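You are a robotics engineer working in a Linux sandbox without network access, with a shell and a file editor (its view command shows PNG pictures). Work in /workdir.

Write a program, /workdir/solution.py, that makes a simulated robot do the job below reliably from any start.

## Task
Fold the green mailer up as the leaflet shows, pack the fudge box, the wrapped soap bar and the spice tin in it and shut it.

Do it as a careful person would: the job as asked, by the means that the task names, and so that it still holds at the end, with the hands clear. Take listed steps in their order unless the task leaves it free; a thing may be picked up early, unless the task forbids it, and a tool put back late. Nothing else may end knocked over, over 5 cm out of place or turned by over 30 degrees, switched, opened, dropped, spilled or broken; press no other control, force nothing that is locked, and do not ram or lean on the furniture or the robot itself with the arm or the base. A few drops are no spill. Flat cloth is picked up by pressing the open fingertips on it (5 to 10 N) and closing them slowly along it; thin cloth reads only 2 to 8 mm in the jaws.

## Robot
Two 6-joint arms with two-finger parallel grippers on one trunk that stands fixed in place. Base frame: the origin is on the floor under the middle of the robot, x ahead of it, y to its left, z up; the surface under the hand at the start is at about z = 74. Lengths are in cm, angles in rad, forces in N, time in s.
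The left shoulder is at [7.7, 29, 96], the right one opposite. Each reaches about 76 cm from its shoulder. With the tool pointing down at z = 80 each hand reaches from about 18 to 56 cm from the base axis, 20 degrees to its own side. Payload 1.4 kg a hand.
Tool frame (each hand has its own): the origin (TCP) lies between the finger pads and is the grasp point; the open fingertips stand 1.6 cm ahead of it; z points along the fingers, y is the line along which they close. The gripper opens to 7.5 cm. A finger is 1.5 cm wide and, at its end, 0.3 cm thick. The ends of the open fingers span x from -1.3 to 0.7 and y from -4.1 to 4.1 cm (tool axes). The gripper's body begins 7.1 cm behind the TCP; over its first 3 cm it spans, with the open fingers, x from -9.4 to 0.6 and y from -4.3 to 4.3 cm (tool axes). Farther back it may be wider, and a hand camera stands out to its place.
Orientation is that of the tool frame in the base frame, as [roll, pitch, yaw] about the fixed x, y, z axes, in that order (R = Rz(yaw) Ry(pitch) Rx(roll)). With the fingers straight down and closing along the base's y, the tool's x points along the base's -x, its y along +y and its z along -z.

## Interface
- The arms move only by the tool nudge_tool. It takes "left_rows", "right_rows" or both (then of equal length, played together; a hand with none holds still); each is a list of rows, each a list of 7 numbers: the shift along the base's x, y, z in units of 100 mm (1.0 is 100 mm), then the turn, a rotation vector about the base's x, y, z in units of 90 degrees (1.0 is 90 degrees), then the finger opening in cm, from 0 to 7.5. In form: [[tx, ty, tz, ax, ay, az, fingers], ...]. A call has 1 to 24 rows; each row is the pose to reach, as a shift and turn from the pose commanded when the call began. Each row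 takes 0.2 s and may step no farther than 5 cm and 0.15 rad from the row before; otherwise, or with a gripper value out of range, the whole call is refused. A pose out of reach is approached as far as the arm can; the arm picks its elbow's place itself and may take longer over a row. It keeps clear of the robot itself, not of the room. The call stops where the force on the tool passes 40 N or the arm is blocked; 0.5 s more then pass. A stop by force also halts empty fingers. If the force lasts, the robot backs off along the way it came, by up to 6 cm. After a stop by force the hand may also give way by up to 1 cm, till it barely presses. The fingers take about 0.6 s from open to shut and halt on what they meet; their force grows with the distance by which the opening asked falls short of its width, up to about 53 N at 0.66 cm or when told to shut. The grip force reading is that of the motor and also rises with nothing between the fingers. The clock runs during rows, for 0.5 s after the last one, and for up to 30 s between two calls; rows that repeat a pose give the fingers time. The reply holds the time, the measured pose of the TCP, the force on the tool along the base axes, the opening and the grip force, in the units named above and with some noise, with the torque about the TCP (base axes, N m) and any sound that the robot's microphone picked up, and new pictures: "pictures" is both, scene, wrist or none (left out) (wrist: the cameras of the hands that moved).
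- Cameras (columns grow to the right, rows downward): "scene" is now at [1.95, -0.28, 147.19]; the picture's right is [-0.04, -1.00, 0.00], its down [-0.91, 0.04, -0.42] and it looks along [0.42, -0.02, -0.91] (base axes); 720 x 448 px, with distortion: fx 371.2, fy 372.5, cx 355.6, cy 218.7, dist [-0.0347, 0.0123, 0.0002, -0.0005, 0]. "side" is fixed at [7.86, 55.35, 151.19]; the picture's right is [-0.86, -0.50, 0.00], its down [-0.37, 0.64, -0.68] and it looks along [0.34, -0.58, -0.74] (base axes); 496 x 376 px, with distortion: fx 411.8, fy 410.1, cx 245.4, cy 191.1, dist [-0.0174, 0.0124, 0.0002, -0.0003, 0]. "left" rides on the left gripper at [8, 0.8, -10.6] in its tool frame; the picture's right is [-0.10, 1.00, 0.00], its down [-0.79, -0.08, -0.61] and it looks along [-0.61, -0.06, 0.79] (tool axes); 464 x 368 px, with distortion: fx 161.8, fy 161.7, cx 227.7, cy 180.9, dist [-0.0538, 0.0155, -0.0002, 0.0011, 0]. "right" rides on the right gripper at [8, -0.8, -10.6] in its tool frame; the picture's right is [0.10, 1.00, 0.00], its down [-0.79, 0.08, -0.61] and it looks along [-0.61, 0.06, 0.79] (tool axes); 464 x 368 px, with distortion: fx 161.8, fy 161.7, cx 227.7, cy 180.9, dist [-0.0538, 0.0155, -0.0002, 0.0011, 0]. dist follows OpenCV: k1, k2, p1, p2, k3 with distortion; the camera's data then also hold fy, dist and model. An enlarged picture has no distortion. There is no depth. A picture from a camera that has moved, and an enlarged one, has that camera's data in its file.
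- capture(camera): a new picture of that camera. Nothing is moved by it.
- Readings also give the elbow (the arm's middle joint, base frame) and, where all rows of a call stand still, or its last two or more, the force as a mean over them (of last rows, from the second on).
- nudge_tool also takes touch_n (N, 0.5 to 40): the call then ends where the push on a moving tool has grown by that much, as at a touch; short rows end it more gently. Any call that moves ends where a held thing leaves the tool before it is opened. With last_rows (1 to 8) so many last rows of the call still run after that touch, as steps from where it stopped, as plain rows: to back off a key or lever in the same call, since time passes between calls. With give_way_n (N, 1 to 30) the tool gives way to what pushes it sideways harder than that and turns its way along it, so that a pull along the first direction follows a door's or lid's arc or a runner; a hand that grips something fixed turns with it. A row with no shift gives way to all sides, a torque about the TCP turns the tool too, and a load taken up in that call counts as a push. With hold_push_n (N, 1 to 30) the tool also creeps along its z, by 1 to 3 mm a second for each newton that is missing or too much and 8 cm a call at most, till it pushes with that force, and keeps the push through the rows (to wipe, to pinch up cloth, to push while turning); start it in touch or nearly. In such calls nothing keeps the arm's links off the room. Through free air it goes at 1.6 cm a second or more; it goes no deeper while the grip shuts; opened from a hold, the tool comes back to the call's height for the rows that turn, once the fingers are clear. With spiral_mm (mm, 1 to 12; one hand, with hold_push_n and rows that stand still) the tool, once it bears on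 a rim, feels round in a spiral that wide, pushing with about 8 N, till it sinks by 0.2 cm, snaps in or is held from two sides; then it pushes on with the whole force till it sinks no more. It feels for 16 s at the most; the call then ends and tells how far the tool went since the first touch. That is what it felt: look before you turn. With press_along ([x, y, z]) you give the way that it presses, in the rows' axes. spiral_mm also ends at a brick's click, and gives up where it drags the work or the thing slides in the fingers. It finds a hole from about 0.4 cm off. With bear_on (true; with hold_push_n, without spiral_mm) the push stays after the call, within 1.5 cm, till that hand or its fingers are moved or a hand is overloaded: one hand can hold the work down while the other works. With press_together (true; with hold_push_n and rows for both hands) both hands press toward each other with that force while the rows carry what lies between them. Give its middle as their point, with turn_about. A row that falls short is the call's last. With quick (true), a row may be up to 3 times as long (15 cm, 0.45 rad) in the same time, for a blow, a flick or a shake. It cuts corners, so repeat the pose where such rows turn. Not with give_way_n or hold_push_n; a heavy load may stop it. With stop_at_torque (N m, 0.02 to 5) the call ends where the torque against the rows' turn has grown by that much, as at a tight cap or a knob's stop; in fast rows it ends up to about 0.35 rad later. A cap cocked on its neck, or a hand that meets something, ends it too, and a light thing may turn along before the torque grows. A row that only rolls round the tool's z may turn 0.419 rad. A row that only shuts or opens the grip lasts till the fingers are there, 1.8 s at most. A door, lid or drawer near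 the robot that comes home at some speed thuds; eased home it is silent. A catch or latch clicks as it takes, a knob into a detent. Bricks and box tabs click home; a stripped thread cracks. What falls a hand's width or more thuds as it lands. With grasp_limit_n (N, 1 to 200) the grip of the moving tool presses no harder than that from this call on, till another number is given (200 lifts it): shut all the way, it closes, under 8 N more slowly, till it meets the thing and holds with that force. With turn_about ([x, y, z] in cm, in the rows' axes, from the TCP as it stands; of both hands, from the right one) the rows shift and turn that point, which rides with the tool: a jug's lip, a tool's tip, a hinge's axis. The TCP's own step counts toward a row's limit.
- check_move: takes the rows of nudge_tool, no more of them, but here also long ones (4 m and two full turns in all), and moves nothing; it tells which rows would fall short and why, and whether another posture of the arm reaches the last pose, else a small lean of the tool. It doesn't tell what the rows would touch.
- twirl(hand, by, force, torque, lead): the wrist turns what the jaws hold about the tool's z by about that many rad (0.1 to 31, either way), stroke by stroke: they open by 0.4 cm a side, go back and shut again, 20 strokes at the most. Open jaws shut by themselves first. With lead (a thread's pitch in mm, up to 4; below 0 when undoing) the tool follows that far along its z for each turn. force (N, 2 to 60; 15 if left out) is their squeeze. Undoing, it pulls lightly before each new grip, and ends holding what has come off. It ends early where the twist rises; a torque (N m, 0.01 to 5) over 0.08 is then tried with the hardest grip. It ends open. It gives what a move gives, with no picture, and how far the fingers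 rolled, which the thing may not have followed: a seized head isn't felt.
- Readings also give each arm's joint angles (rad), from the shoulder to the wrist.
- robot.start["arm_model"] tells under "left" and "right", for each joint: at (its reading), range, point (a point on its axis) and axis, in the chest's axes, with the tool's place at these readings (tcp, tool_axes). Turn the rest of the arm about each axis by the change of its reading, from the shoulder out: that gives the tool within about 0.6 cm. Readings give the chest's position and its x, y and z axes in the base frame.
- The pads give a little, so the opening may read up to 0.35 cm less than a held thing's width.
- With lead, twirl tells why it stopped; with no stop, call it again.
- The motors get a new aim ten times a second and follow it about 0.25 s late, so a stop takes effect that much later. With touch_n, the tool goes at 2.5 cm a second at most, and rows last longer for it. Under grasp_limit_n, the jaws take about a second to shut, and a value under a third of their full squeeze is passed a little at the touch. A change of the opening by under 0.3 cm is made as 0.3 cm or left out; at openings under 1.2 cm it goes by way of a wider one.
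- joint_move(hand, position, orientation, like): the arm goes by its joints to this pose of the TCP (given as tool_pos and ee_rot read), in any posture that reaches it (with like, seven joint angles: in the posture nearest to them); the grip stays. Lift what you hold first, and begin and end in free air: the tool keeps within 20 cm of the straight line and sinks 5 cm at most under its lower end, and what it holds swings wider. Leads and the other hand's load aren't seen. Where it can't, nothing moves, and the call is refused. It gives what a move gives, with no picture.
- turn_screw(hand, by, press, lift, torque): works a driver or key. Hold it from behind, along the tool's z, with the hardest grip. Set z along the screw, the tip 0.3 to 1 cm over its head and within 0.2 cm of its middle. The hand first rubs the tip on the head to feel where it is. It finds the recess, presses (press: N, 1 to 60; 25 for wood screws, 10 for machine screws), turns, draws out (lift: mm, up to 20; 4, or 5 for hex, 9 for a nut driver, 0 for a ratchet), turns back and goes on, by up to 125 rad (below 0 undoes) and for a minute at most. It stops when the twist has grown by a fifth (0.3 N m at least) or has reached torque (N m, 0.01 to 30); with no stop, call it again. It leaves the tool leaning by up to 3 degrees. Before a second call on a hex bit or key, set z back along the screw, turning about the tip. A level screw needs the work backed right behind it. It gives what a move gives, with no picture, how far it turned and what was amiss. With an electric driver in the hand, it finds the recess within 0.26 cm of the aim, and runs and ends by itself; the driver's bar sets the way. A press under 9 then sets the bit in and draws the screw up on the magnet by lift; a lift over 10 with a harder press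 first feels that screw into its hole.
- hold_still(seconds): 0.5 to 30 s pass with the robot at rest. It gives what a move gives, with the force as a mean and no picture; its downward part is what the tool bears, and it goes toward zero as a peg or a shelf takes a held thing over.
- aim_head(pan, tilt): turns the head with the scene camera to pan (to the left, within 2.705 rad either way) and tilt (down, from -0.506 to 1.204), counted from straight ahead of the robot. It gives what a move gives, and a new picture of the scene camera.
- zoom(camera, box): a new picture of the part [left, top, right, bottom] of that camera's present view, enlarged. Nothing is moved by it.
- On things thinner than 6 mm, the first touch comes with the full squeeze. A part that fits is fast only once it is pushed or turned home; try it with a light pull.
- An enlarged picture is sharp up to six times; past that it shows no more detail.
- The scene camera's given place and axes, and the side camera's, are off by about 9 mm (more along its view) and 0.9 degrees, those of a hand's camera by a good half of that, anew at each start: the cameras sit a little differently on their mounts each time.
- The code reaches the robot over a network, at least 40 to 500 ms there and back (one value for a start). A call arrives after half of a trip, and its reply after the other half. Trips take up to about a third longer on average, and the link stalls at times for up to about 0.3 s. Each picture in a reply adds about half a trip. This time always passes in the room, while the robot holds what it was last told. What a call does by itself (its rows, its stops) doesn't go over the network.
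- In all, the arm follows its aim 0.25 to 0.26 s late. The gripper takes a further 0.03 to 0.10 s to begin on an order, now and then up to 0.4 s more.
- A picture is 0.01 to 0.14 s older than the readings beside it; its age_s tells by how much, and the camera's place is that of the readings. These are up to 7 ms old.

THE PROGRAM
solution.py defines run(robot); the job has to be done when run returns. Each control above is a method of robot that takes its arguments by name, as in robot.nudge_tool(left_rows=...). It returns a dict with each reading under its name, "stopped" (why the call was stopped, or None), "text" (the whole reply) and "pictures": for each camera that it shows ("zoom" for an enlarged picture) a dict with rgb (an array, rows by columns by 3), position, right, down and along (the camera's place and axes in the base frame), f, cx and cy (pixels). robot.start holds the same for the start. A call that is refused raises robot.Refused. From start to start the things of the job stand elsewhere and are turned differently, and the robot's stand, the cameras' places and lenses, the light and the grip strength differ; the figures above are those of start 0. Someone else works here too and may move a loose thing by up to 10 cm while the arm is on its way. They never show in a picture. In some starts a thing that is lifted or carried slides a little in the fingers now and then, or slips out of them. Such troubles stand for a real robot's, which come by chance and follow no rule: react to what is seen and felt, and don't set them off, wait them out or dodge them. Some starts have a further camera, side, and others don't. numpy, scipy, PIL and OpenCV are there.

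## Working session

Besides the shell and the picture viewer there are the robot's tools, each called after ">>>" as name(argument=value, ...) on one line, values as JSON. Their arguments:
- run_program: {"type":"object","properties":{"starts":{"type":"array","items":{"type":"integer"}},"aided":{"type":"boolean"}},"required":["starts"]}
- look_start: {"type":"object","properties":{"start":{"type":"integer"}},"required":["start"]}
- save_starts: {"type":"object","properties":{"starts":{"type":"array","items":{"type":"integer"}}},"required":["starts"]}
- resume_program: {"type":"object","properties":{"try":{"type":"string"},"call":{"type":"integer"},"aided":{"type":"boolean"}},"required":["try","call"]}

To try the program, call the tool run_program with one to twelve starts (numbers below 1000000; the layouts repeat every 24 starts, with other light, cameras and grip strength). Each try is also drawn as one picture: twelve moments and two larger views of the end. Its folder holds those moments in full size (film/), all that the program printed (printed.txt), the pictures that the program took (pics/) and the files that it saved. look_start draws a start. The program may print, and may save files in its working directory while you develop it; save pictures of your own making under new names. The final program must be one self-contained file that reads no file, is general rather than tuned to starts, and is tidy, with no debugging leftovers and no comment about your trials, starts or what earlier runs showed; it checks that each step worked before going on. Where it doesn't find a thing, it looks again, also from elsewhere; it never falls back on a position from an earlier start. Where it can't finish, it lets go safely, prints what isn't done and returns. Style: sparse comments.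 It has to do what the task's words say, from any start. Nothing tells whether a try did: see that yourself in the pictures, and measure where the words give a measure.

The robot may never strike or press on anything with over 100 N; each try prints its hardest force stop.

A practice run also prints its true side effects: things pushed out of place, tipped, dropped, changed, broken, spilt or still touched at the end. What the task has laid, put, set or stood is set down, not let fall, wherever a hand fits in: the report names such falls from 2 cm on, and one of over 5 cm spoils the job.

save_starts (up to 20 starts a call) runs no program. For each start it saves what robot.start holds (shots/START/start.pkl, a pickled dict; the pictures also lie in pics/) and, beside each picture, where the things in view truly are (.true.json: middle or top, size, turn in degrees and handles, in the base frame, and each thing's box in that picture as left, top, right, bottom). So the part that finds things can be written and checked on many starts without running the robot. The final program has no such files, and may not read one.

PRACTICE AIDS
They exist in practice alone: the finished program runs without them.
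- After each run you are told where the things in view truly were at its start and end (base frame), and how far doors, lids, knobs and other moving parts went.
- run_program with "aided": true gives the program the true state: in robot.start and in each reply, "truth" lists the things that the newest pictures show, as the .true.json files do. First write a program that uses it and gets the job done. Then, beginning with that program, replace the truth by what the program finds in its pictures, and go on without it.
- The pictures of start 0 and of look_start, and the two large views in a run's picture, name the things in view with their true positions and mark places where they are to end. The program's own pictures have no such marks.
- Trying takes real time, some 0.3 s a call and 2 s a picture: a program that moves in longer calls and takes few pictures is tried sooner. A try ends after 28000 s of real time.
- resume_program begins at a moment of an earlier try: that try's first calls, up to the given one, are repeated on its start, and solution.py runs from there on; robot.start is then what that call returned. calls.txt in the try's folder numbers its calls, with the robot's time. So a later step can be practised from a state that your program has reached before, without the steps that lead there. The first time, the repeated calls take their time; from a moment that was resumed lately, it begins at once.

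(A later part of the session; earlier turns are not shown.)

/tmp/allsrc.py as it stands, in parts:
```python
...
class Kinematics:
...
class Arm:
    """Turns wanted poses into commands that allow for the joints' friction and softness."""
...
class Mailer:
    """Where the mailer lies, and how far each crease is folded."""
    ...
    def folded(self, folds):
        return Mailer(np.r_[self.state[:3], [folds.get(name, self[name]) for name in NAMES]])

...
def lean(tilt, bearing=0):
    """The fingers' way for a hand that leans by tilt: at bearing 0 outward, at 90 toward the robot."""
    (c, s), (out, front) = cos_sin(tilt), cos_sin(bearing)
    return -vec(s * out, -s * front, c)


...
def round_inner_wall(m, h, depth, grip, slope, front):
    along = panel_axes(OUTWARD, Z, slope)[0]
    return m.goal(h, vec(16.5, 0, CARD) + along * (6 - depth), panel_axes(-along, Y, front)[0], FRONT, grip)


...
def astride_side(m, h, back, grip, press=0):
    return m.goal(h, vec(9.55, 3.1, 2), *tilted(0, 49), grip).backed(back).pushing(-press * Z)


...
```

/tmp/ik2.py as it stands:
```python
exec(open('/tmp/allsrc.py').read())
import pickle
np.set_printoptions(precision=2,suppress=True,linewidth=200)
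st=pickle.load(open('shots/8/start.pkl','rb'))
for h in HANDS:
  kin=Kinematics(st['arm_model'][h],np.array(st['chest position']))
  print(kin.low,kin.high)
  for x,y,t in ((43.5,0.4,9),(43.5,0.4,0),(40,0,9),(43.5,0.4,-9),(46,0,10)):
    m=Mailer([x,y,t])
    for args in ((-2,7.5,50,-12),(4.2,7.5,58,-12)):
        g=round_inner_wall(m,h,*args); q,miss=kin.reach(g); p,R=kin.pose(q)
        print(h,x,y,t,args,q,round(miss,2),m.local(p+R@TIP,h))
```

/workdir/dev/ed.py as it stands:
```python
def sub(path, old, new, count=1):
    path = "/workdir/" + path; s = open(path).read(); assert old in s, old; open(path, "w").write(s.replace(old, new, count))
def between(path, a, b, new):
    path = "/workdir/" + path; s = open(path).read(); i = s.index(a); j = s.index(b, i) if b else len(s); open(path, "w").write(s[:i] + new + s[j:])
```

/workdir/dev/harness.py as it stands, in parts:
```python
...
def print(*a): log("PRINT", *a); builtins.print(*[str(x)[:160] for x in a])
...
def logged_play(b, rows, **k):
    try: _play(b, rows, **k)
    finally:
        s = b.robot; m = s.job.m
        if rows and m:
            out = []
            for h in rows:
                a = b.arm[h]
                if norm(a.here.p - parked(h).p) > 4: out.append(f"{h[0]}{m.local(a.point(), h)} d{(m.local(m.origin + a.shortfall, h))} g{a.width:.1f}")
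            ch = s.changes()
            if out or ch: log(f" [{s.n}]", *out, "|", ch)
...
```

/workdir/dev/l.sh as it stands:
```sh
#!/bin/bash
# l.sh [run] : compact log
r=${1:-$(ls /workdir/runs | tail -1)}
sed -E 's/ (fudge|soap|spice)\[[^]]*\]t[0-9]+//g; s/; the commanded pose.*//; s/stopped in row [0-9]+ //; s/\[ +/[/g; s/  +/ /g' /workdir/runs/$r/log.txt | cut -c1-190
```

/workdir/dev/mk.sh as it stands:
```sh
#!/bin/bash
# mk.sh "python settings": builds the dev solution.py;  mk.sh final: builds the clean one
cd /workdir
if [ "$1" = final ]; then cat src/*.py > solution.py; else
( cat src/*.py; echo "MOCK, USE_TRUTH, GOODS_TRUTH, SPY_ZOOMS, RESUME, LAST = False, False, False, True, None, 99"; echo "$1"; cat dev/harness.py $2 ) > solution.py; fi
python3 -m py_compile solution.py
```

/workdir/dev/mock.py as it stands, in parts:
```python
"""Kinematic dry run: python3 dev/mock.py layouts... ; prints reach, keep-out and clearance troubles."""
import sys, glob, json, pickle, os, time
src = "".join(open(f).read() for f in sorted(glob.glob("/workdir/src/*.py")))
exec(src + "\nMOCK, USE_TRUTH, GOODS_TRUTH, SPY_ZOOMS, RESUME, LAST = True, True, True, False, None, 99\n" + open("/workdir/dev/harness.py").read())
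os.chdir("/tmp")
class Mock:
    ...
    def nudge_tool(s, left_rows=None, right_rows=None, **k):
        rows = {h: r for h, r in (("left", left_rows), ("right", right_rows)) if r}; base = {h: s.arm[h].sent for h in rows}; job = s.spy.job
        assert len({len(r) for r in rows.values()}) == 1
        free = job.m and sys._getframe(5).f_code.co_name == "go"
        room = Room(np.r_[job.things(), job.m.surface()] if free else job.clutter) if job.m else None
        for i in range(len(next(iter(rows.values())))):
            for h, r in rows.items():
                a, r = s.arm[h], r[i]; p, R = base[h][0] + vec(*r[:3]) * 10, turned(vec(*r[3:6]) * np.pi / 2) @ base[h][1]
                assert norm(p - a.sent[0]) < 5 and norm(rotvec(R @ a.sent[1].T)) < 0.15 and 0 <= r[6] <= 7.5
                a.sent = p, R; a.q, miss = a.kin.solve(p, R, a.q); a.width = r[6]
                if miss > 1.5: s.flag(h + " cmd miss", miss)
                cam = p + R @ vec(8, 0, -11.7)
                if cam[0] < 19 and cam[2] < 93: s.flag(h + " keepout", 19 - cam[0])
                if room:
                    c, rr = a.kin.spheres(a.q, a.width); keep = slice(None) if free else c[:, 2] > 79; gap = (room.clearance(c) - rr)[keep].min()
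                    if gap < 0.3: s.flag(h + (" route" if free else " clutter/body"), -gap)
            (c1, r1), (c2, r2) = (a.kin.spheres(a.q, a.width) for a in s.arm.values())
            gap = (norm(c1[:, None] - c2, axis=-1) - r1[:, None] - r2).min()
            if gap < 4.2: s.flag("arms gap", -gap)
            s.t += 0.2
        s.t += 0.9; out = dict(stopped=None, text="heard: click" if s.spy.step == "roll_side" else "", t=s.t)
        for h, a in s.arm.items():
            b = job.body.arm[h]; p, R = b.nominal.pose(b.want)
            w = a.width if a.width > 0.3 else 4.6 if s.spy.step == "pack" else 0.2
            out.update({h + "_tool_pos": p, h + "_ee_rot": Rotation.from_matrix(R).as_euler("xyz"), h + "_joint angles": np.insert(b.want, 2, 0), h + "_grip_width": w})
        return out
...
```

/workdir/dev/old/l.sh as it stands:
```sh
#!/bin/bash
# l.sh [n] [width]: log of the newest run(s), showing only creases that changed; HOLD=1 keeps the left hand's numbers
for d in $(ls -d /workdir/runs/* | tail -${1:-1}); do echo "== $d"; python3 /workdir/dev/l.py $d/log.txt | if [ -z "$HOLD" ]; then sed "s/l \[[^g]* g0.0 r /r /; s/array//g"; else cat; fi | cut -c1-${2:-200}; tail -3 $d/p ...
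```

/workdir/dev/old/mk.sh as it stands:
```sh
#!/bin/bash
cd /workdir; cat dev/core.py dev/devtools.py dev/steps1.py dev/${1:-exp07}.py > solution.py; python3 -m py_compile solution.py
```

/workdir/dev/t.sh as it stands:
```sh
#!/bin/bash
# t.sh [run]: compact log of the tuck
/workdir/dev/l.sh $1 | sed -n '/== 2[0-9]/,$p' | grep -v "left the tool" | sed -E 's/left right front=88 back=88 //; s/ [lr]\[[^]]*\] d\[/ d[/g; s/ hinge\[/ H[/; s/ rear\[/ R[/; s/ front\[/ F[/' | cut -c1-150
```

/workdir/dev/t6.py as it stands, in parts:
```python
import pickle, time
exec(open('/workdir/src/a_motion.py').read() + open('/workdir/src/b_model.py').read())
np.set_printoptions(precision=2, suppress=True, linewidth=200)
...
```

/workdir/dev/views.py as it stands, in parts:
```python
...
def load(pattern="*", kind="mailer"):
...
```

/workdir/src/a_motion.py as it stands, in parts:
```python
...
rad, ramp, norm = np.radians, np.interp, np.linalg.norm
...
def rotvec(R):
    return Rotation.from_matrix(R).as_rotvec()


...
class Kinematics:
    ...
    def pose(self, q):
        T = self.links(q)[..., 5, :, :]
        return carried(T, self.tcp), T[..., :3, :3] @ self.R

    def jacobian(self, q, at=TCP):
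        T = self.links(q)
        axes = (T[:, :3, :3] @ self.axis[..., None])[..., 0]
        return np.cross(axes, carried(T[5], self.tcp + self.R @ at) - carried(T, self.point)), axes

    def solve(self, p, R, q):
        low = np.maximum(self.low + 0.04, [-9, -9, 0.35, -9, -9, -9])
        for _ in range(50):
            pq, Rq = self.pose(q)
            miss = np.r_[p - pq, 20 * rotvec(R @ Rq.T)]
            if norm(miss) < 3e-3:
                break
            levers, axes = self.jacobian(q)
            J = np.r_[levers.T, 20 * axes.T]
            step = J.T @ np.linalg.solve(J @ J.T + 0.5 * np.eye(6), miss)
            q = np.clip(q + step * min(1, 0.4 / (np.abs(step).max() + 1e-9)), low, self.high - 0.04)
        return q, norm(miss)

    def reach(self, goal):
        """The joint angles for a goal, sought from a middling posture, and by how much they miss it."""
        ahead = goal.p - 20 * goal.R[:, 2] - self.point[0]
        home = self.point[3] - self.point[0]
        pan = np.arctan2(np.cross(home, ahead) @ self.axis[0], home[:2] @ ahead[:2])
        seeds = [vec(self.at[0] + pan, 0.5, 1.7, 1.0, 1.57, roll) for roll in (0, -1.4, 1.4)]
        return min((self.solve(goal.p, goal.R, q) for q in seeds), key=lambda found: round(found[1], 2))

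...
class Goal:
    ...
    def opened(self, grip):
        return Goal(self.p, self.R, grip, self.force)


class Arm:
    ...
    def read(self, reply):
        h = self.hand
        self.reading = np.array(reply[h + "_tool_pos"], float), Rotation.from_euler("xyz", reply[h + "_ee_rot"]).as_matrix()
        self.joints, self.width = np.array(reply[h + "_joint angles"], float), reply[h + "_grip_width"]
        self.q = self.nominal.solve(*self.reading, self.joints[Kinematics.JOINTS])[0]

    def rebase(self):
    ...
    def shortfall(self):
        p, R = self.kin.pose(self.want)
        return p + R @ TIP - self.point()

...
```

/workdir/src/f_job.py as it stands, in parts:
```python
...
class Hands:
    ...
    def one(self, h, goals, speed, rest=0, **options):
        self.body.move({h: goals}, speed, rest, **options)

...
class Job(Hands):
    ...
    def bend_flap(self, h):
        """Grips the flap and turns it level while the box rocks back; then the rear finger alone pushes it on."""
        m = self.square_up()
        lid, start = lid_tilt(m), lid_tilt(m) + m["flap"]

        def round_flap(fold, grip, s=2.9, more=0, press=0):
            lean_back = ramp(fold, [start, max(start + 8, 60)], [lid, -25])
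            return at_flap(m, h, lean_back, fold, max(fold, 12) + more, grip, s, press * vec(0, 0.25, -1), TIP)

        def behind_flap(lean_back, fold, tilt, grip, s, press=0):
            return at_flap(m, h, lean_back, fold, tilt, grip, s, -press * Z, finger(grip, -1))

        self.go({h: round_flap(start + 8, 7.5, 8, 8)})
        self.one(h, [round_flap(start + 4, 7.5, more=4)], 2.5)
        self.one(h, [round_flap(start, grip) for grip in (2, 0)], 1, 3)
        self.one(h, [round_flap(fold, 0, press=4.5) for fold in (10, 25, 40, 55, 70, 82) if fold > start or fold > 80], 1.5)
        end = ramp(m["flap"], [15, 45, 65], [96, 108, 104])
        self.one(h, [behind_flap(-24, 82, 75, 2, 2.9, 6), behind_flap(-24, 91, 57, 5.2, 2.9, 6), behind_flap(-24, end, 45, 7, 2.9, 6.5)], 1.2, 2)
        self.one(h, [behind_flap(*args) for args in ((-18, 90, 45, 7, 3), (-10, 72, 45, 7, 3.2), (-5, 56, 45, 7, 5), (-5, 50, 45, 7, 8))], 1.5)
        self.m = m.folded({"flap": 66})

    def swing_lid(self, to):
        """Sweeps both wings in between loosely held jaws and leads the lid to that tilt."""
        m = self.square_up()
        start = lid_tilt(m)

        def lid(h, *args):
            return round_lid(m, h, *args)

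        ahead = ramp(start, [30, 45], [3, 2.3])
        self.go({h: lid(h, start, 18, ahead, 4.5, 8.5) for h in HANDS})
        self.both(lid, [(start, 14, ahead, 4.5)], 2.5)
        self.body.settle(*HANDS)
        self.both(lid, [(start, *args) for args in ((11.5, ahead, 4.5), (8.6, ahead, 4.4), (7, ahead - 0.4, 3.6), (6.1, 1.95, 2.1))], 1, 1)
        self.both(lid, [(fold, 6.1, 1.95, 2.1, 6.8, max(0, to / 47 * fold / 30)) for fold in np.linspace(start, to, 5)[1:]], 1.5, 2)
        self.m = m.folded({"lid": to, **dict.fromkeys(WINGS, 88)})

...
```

```bash
cd /workdir; cat > /tmp/e2.py <<'E'
exec(open('/workdir/dev/ed.py').read())
between('src/a_motion.py', '    def solve(self, p, R, q):', '    def reach(', '''    def solve(self, p, R, q):
        """Joint angles for a pose, and by how much they miss it. Out of reach, the place counts more than the lean."""
        low, high = np.maximum(self.low + 0.04, [-9, -9, 0.35, -9, -9, -9]), self.high - 0.04
        for weight in [20] * 25 + [4] * 15:
            pq, Rq = self.pose(q)
            turn = rotvec(R @ Rq.T)
            miss = norm(np.r_[p - pq, 20 * turn])
            if miss < 3e-3:
                break
            levers, axes = self.jacobian(q)
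            J = np.r_[levers.T, weight * axes.T]
            for _ in range(2):
                step = J.T @ np.linalg.solve(J @ J.T + 0.5 * np.eye(6), np.r_[p - pq, weight * turn])
                J = J * np.where(step > 0, q < high, q > low)
            q = np.clip(q + step * min(1, 0.4 / (np.abs(step).max() + 1e-9)), low, high)
        return q, miss

''')
sub('src/a_motion.py', '''reply[h + "_grip_width"]
''', '''reply[h + "_grip_width"]
        self.strain = norm(reply[h + "_wrist_force"])
''')
sub('dev/harness.py', '''g{a.width:.1f}")''', '''g{a.width:.1f}" + (f" F{a.strain:.0f}" if a.strain > 24 else ""))''')
sub('dev/mock.py', '''h + "_grip_width": w})''', '''h + "_grip_width": w, h + "_wrist_force": [0, 0, 0]})''')
between('src/f_job.py', '''        end = ramp(m["flap"]''', '    def swing_lid', '''        self.one(h, [behind_flap(-24, 84 + 2 * i, 82, 0.7 * i, 2.9, 8).opened(0.7 * (i - 1)) for i in (1, 2, 3, 4)], 2, 1)
        press = np.clip(7.5 - 4 * self.body.arm[h].shortfall[2], 4, 11)
        self.one(h, [behind_flap(-24, ramp(m["flap"], [15, 45], [101, 106]), 82, 2.8, 2.9, press)], 0.3, 2)
        self.one(h, [behind_flap(*args) for args in ((-18, 90, 72, 4, 3), (-10, 72, 55, 5.5, 3.2), (-5, 56, 45, 7, 5), (-5, 50, 45, 7, 8))], 1.5)
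        self.m = m.folded({"flap": 66})

''')
E
python3 /tmp/e2.py; cat src/*.py > /tmp/allsrc.py; python3 /tmp/ik2.py | grep -v " 0.0 \["; dev/mk.sh "RESUME=('108_start312', 20); LAST=20"; grep -h "^== 20" runs/108_start3{12,19}/log.txt runs/103_start{6,17}/log.txt
```

```text
[-2.58 -1.54  0.03 -1.54  0.03 -2.06] [3.02 2.06 3.05 1.54 3.11 2.06]
left 43.5 0.4 -9 (-2, 7.5, 50, -12) [-0.03  1.23  0.73  1.5   0.95 -0.34] 1.44 [21.64  0.08  6.38]
[-2.58 -1.54  0.03 -1.54  0.03 -2.06] [3.02 2.06 3.05 1.54 3.11 2.06]
right 43.5 0.4 9 (-2, 7.5, 50, -12) [-0.01  1.24  0.72  1.5   0.94 -0.33] 1.32 [21.64  0.07  6.39]
right 46 0 10 (-2, 7.5, 50, -12) [-0.02  1.3   0.55  1.5   0.94 -0.29] 3.28 [21.64  0.17  6.34]
right 46 0 10 (4.2, 7.5, 58, -12) [ 0.1   1.45  0.41  1.5   1.04 -0.18] 1.29 [17.45  0.06  1.8 ]
== 20 bend_flap ('right',) call 501 t 1020
== 20 bend_flap ('right',) call 509 t 1042
== 20 bend_flap ('right',) call 518 t 1068
== 20 bend_flap ('right',) call 526 t 1091
== 20 bend_flap ('right',) call 477 t 972
== 20 bend_flap ('right',) call 485 t 994
== 20 bend_flap ('right',) call 421 t 837
== 20 bend_flap ('right',) call 429 t 859
== 20 bend_flap ('right',) call 437 t 1003
```

>>> resume_program(try="108_start312", call=501, aided=true)

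```text
start 312: the program ran to its end; ended at 1042 s after 10 calls; force stops 3, the hardest at 40 N; side effects: none; picture: runs/109_start312/film.png
truly, at the start (base frame, cm): green mailer middle [34.6, 8.0, 74.1], turned -55.0 degrees; fudge box middle [31.2, -31.0, 75.0], turned -99.0 degrees; green mailer inside top [34.9, 8.2, 74.3], turned -55.0 degrees; wrapped soap bar middle [42.9, -33.5, 75.0], turned -107.0 degrees; spice tin middle [35.6, 29.9, 75.0], turned -105.0 degrees; green mailer right front ear middle [34.5, -6.8, 74.1], turned to -0.0 degrees (shut 90.0, open 0.0); green mailer left outer wall middle [27.2, 18.5, 74.1], turned to -0.0 degrees (shut 90.0, open 0.0); green mailer front wall middle [27.5, 3.0, 74.1], turned to 0.0 degrees (shut 90.0, open 0.0); green mailer back wall middle [41.7, 13.0, 74.1], turned to -0.0 degrees (shut 90.0, open 0.0); green mailer left front ear middle [20.7, 12.8, 74.1], turned to -0.0 degrees (shut 90.0, open 0.0); green mailer left back ear middle [34.7, 22.7, 74.1], turned to 0.0 degrees (shut 90.0, open 0.0); green mailer left wall top middle [25.2, 21.3, 74.1], turned to 0.0 degrees (shut 90.0, open 0.0); green mailer right wall top middle [44.0, -5.3, 74.1], turned to 0.0 degrees (shut 90.0, open 0.0); green mailer right outer wall middle [42.1, -2.6, 74.1], turned to -0.0 degrees (shut 90.0, open 0.0); green mailer left inner wall middle [23.3, 24.0, 74.1], turned to 0.0 degrees (shut 90.0, open 0.0); green mailer right inner wall middle [45.9, -8.0, 74.1], turned to 0.0 degrees (shut 90.0, open 0.0)
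truly, at the end (base frame, cm): green mailer middle [40.3, 0.2, 74.1], turned -91.0 degrees; fudge box middle [40.3, -5.2, 75.3], turned 180.0 degrees; green mailer inside top [40.7, 0.2, 74.3], turned -91.0 degrees; wrapped soap bar middle [40.4, 5.2, 75.3], turned -179.0 degrees; spice tin middle [40.0, 0.3, 75.3], turned 169.0 degrees; green mailer left lid wing middle [44.3, 9.7, 85.9], turned to 67.4 degrees (shut 90.0, open 0.0); green mailer right lid wing middle [44.1, -9.4, 85.9], turned to 67.4 degrees (shut 90.0, open 0.0); green mailer left wall top middle [40.5, 9.7, 80.3], turned to 78.7 degrees (shut 90.0, open 0.0); green mailer right wall top middle [40.2, -9.4, 80.3], turned to 85.7 degrees (shut 90.0, open 0.0); green mailer left front ear middle [37.3, 9.7, 77.1], turned to 89.5 degrees (shut 90.0, open 0.0); green mailer right front ear middle [37.1, -9.3, 77.1], turned to 89.5 degrees (shut 90.0, open 0.0); green mailer left outer wall middle [40.5, 10.0, 77.2], turned to 89.6 degrees (shut 90.0, open 0.0); green mailer left inner wall middle [40.5, 9.3, 77.4], turned to 100.5 degrees (shut 90.0, open 0.0); green mailer right outer wall middle [40.2, -9.7, 77.2], turned to 89.6 degrees (shut 90.0, open 0.0); green mailer right inner wall middle [40.2, -9.0, 77.3], turned to 93.6 degrees (shut 90.0, open 0.0); green mailer left back ear middle [43.7, 9.6, 77.1], turned to 89.5 degrees (shut 90.0, open 0.0)
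truly, parts that move: green mailer right front ear turns from 90 (shut) to 0 (open) degrees: -0 at the start, -67.6 to 172 on the way, 89.5 at the end; green mailer left outer wall turns from 90 (shut) to 0 (open) degrees: -0 at the start, -6.5 to 92 on the way, 89.6 at the end; green mailer front wall turns from 90 (shut) to 0 (open) degrees: 0 at the start, 0 to 158.9 on the way, 89.5 at the end; green mailer back wall turns from 90 (shut) to 0 (open) degrees: -0 at the start, -0 to 146.6 on the way, 89.1 at the end; green mailer left front ear turns from 90 (shut) to 0 (open) degrees: -0 at the start, -67.6 to 172 on the way, 89.5 at the end; green mailer left back ear turns from 90 (shut) to 0 (open) degrees: 0 at the start, -21.1 to 156.6 on the way, 89.5 at the end; green mailer left wall top turns from 90 (shut) to 0 (open) degrees: 0 at the start, -2.4 to 80.3 on the way, 78.7 at the end; green mailer right wall top turns from 90 (shut) to 0 (open) degrees: 0 at the start, -2.1 to 89.6 on the way, 85.7 at the end
until here
steps 20 t 1042
```

```bash
cd /workdir; dev/t.sh | head -40
```

```text
== 20 bend_flap ('right',) call 502 t 1020
 [503] d[0. 0.4 0.1] g7.5 | box(38.3,0.5,0) front=89 back=90 LT=79 LW=68 RO=90 RT=86 RI=93 RBE=90 RW=68 H[5.8 17.2] R[8.6 26.5] F[1.6 23.9]
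 [504] d[-0.3 0.1 0. ] g7.5 | H[5.8 17.2] R[9.4 21.2] F[2.2 19.2]
 [505] d[-0.1 0.1 -0. ] g0.2 | box(39.9,0.3,0) lid=5 flap=5 H[6. 17.3] R[5.8 20.2] F[5.6 20.2]
 [506] d[0. 0. -0.3] g0.2 | base=11 lid=1 flap=93 H[10.4 16.9] R[7.5 17.2] F[7.4 17. ]
 [507] d[-0.5 0.7 2.4] g2.1 | base=8 flap=144 RFE=90 H[10. 17.] R[6.5 13.7] F[6.1 11.6]
 [508] d[-0.7 0.6 1.7] g2.8 | lid=-2 flap=138 H[10.5 16.9] R[6.7 14.2] F[6.2 11.5]
 [509] d[-0.1 0.1 0.2] g7.0 | base=0 flap=76 H[7.7 17.2] R[0.5 22.3] F[-4.5 17.3]
 [510] | LO=90 LI=100 LFE=90 LBE=90
LOOK[511] (39.9,0.4,-1) s0.81 flap=76 LW=69 RW=67
PRINT until here
PRINT steps 20 t 1042
```

```bash
cd /workdir; dev/mk.sh "RESUME=('108_start312', 20)"
```

```text
(no output)
```

>>> resume_program(try="108_start312", call=501, aided=true)

```text
start 312: the program ran to its end; ended at 1115 s after 44 calls; force stops 0; side effects: none; picture: runs/110_start312/film.png
truly, at the start (base frame, cm): green mailer middle [34.6, 8.0, 74.1], turned -55.0 degrees; fudge box middle [31.2, -31.0, 75.0], turned -99.0 degrees; green mailer inside top [34.9, 8.2, 74.3], turned -55.0 degrees; wrapped soap bar middle [42.9, -33.5, 75.0], turned -107.0 degrees; spice tin middle [35.6, 29.9, 75.0], turned -105.0 degrees; green mailer right front ear middle [34.5, -6.8, 74.1], turned to -0.0 degrees (shut 90.0, open 0.0); green mailer left outer wall middle [27.2, 18.5, 74.1], turned to -0.0 degrees (shut 90.0, open 0.0); green mailer front wall middle [27.5, 3.0, 74.1], turned to 0.0 degrees (shut 90.0, open 0.0); green mailer back wall middle [41.7, 13.0, 74.1], turned to -0.0 degrees (shut 90.0, open 0.0); green mailer left front ear middle [20.7, 12.8, 74.1], turned to -0.0 degrees (shut 90.0, open 0.0); green mailer left back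 ear middle [34.7, 22.7, 74.1], turned to 0.0 degrees (shut 90.0, open 0.0); green mailer left wall top middle [25.2, 21.3, 74.1], turned to 0.0 degrees (shut 90.0, open 0.0); green mailer right wall top middle [44.0, -5.3, 74.1], turned to 0.0 degrees (shut 90.0, open 0.0); green mailer right outer wall middle [42.1, -2.6, 74.1], turned to -0.0 degrees (shut 90.0, open 0.0); green mailer left inner wall middle [23.3, 24.0, 74.1], turned to 0.0 degrees (shut 90.0, open 0.0); green mailer right inner wall middle [45.9, -8.0, 74.1], turned to 0.0 degrees (shut 90.0, open 0.0)
truly, at the end (base frame, cm): green mailer middle [38.8, 0.1, 74.1], turned -92.0 degrees; fudge box middle [38.5, -5.4, 75.3], turned 178.0 degrees; green mailer inside top [39.2, 0.1, 74.3], turned -92.0 degrees; wrapped soap bar middle [38.8, 5.2, 75.3], turned 179.0 degrees; spice tin middle [38.3, 0.3, 75.3], turned 166.0 degrees; green mailer right wall top middle [38.5, -9.4, 80.3], turned to 85.3 degrees (shut 90.0, open 0.0); green mailer left wall top middle [39.2, 9.6, 80.3], turned to 78.0 degrees (shut 90.0, open 0.0); green mailer left front ear middle [36.0, 9.7, 77.1], turned to 89.5 degrees (shut 90.0, open 0.0); green mailer right front ear middle [35.3, -9.3, 77.1], turned to 89.5 degrees (shut 90.0, open 0.0); green mailer right outer wall middle [38.5, -9.7, 77.2], turned to 89.6 degrees (shut 90.0, open 0.0); green mailer left outer wall middle [39.2, 10.0, 77.2], turned to 89.7 degrees (shut 90.0, open 0.0); green mailer right inner wall middle [38.5, -9.0, 77.3], turned to 94.0 degrees (shut 90.0, open 0.0); green mailer left inner wall middle [39.2, 9.3, 77.4], turned to 101.2 degrees (shut 90.0, open 0.0); green mailer right lid wing middle [38.6, -8.6, 77.8], turned to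 89.0 degrees (shut 90.0, open 0.0); green mailer left lid wing middle [39.2, 8.8, 77.8], turned to 89.0 degrees (shut 90.0, open 0.0); napkin middle [62.3, -53.3, 76.7], its own corners [[66.1, -53.1, 74.6], [70.0, -59.3, 76.5], [53.7, -66.2, 74.6], [54.4, -41.4, 78.4]], 36% lying open
truly, parts that move: green mailer right front ear turns from 90 (shut) to 0 (open) degrees: -0 at the start, -0 to 89.6 on the way, 89.5 at the end; green mailer left outer wall turns from 90 (shut) to 0 (open) degrees: -0 at the start, -0 to 89.7 on the way, 89.7 at the end; green mailer front wall turns from 90 (shut) to 0 (open) degrees: 0 at the start, 0 to 89.6 on the way, 89.2 at the end; green mailer back wall turns from 90 (shut) to 0 (open) degrees: -0 at the start, -0 to 91.3 on the way, 91.3 at the end; green mailer left front ear turns from 90 (shut) to 0 (open) degrees: -0 at the start, -0 to 89.5 on the way, 89.5 at the end; green mailer left back ear turns from 90 (shut) to 0 (open) degrees: 0 at the start, 0 to 0 on the way, 0 at the end; green mailer left wall top turns from 90 (shut) to 0 (open) degrees: 0 at the start, 0 to 78.9 on the way, 78 at the end; green mailer right wall top turns from 90 (shut) to 0 (open) degrees: 0 at the start, 0 to 85.9 on the way, 85.3 at the end
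FINISHED
steps 20 21 t 1115
```

```bash
cd /workdir; dev/t.sh | sed -n '6,$p' | grep -v "^LOOK.*ERR" | cut -c1-130
```

```text
 [507] d[-0.4 0.7 2.3] g2.1 | base=7 flap=144 H[10. 17.] R[6.5 13.7] F[6.1 11.6]
 [508] d[-0.6 0.7 1.7] g2.8 | lid=-2 flap=138 H[10.5 16.9] R[6.7 14.2] F[6.2 11.5]
 [509] d[-0.1 0.1 0.2] g7.0 | base=0 flap=76 H[7.6 17.2] R[0.5 22.3] F[-4.4 17.4]
 [510] | LO=90 H[7.6 17.2] R[-10.9 22.4] F[-10.9 22.4]
LOOK[511] (40.1,0.5,-0) s0.83 flap=76 LW=69 RW=67
== 21 close_lid ('right',) call 511 t 1042
 [512] d[-0. 0.2 0.2] g4.6 d[-0.2 0.1 0.4] g4.5 | H[5.8 17.2] R[2.5 14.3] F[7. 14.4]
 [513] d[0.2 0.6 0.4] g4.6 d[0.1 0.7 0.6] g4.5 | H[5.8 17.2] R[1.9 12.5] F[6.4 12.4]
 [514] d[-0. -0.3 0.2] g4.6 d[0. -0.2 0.1] g4.5 | H[5.8 17.2] R[2.8 13. ] F[7.3 13. ]
 [515] d[-0. -0. 0.] g4.6 d[0. -0. -0.1] g4.5 | H[5.8 17.2] R[2.7 13.2] F[7.1 13.2]
 [516] d[-0.6 -0.2 0.3] g2.1 d[-0.5 -0.2 0.1] g2.1 | LW=140 RW=141 H[5.8 17.2] R[3.8 12.9] F[6. 12.9]
 [517] d[-0.4 0.2 0.6] g2.1 d[-0.3 0.2 0.7] g2.1 | box(39.5,0.5,0) lid=48 RW=143 H[-3.4 13.5] R[-1. 8.5] F[0.4 10.1]
 [518] d[-0.1 -0.1 0.1] g3.6 | RW=88 H[-3.1 13.8] R[-1.7 9.7] F[0.7 12.5]
 [521] d[0.1 0.1 0. ] g7.5 | H[-2.4 13.7] R[0.2 17. ] F[-7.1 15.7]
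 [522] d[-0.2 0.2 0.2] g7.5 | H[-2.4 13.7] R[0.9 13. ] F[-6.5 11.8]
 [523] d[-0.1 -0.2 -0.1] g5.9 d[-0.2 0.2 0.4] g2.1 | flap=114 H[-2.5 13.6] R[2.4 9.8] F[-3.5 9.8]
 [525] d[-0. 0. -0.2] g5.9 | flap=118 H[-2.7 13.4] R[2.4 9.5] F[-3.6 9.5]
 [526] d[-0.1 -0.3 -0. ] g3.6 | LW=124 RFE=90 H[-2.7 13.4] R[2.4 9.4] F[-3.5 9.4]
 [528] d[0.2 -0.6 -1.2] g5.7 | box(40.0,0.5,0) lid=40 LW=88 H[-1.2 14.5] R[2.8 10.3] F[-2.8 9.9]
 [530] d[0.3 -0.6 -0.2] g5.2 | lid=54 flap=129 H[-3.5 12.4] R[1.7 9.1] F[-3.3 7.8]
 [533] d[0.1 -0.3 -0. ] g4.5 | box(39.1,0.3,0) lid=66 flap=137 H[-5.4 10.5] R[0.2 8.4] F[-3.8 6.3]
 [535] d[0.4 -1.4 -0.4] g5.0 | flap=131 H[-4.6 10.9] R[0.9 8.2] F[-3.8 6.9]
 [536] d[0.3 -1.2 0.3] g7.5 | box(38.4,0.3,-2) lid=78 flap=100 H[-5.9 8.4] R[0.4 7.1] F[-7.1 6.4]
 [537] d[0.1 -1.7 0.2] g7.5 | lid=91 flap=88 H[-6.1 5.8] R[0.3 6. ] F[-7.1 5.9]
 [538] d[-0.1 -0.6 0.3] g7.5 | H[-6.1 5.8] R[-0.3 20.2] F[-7.7 20.1]
 [543] d[-0. -0. 0.1] g0.0 | H[-5.4 5.8] R[0. 18.9] F[0. 18.9]
SIDE lid 92/91 flap 79/88
PRINT FINISHED
PRINT steps 20 21 t 1115
```

```bash
cd /workdir; cat > /tmp/ik3.py <<'E'
exec(open('/tmp/allsrc.py').read())
import pickle
np.set_printoptions(precision=2,suppress=True,linewidth=200)
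st=pickle.load(open('shots/0/start.pkl','rb'))
h='right'; kin=Kinematics(st['arm_model'][h],np.array(st['chest position']))
for x,y,t in ((38.8,0.3,3),(38.8,0.3,-5),(38.8,-3,8),(42,0,0),(37,3,-7)):
    m=Mailer([x,y,t]); g=astride_side(m,h,0,0); print(x,y,t,kin.reach(g))
E
python3 /tmp/ik3.py; grep -n "\[36[3-9]\]\|\[37[01]\]" runs/108_start312/log.txt | cut -c1-250; sed -n 366,372p runs/108_start312/calls.txt; grep -h "out of reach" runs/10[3-8]*/log.txt runs/095*/log.txt | grep ">>" | grep -v body | cut -c1-200
```

```text
38.8 0.3 3 (array([ 0.67,  0.53,  2.35, -0.49,  2.02,  0.44]), np.float64(2.3941293833788718e-05))
38.8 0.3 -5 (array([ 0.72,  0.52,  2.34, -0.39,  2.15,  0.61]), np.float64(0.0017658082859254378))
38.8 -3 8 (array([ 0.56,  0.51,  2.43, -0.6 ,  1.88,  0.28]), np.float64(7.066490001965044e-05))
42 0 0 (array([ 0.63,  0.58,  2.25, -0.43,  2.03,  0.44]), np.float64(0.002715330325321903))
37 3 -7 (array([ 0.84,  0.53,  2.29, -0.26,  2.24,  0.75]), np.float64(0.0013364225142643337))
298: [363] r[9.4 3.  2.6] d[ 0.2 -0.3 -0.2] g3.5 | 
299: [364] r[9.5 2.8 2.4] d[ 0.  -0.1 -0. ] g3.5 | 
300: [365] r[9.5 3.  2.2] d[ 0.1  0.1 -0.2] g0.8 | 
301:LOOK[366] (38.8,0.3,3) s0.94 right front=88 back=88 LO=31 LT=15 LI=16 LFE=91 LBE=84 LW=15
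302: [367] l[13.9 -1.8 13.8] d[-0.3  0.4  0.3] g0.0 | 
303: [368] l[12.8  0.6 12.1] d[-0.   0.4  0.4] g0.0 | 
304: [369] l[12.9  0.9 12.3] d[-0.1  0.1  0.2] g0.0 | box(39.2,0.3,3) back=87 LW=-3
305:  >>[371] right hand out of reach, approached as far as the arm can: row 1 (row 1: the arm can't take that pose from this posture; short by 0.0 cm and 0.105 rad)
306: [371] r[9.5 3.1 2.4] d[0. 0. 0.] g3.0 | 
366 739.5 s zoom
367 744.0 s nudge_tool
368 745.1 s nudge_tool
369 748.3 s nudge_tool
370 752.5 s nudge_tool
371 754.8 s nudge_tool
372 756.2 s nudge_tool
  >>[371] right hand out of reach, approached as far as the arm can: row 1 (row 1: the arm can't take that pose from this posture; short by 0.0 cm and 0.105 rad)
```

```bash
cd /workdir; cat > /tmp/ik4.py <<'E'
exec(open('/tmp/allsrc.py').read())
import pickle
np.set_printoptions(precision=2,suppress=True,linewidth=200)
st=pickle.load(open('shots/0/start.pkl','rb'))
h='right'; kin=Kinematics(st['arm_model'][h],np.array(st['chest position']))
def wrench(q,dq):
    L,A=kin.jacobian(q); J=np.r_[L.T,A.T]
    return np.linalg.solve(J.T,np.sign(dq)*Arm.FRICTION*Arm.STIFFNESS)[:3], np.linalg.solve(J.T,np.diag(Arm.FRICTION*Arm.STIFFNESS))[:3]
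for x in (30,35.75):
    m=Mailer([x,0,0]); last=None
    for front in (-12,-6,0,6,12,24):
        q,miss=kin.reach(round_inner_wall(m,h,4.2,3,42,front))
        if last is not None: w,W=wrench(q,q-last); print(x,front,q,w,norm(W,axis=0))
        last=q
E
python3 /tmp/ik4.py
```

```text
30 -6 [-0.03  0.69  2.16  0.48  0.74 -0.16] [-8.49  2.83  4.38] [1.32 5.55 5.49 1.05 0.11 0.72]
30 0 [-0.05  0.62  2.29  0.29  0.73 -0.07] [-8.07  2.95  4.68] [1.41 5.86 5.29 1.15 0.03 0.79]
30 6 [-0.06  0.55  2.42  0.08  0.73  0.02] [-7.69  2.8   5.17] [1.51 6.31 5.13 1.26 0.06 0.84]
30 12 [-0.07  0.5   2.55 -0.14  0.74  0.12] [-7.29  2.65  5.92] [1.63 6.97 4.98 1.38 0.17 0.88]
30 24 [-0.08  0.49  2.79 -0.66  0.78  0.34] [-6.03  0.9   8.61] [1.94 9.33 4.69 1.68 0.44 0.89]
35.75 -6 [-0.03  0.82  1.87  0.64  0.74 -0.16] [-9.72  2.65  3.72] [1.11 5.23 6.11 0.95 0.09 0.6 ]
35.75 0 [-0.04  0.74  2.02  0.43  0.73 -0.06] [-9.06  2.7   3.88] [1.17 5.32 5.75 1.01 0.02 0.65]
35.75 6 [-0.05  0.66  2.16  0.21  0.73  0.04] [-8.53  2.54  4.2 ] [1.24 5.53 5.46 1.07 0.06 0.69]
35.75 12 [-0.06  0.61  2.3  -0.02  0.74  0.14] [-8.05  2.4   4.69] [1.32 5.86 5.22 1.13 0.14 0.71]
35.75 24 [-0.06  0.55  2.56 -0.51  0.79  0.36] [-7.07  1.19  6.35] [1.52 7.04 4.83 1.25 0.35 0.68]
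```

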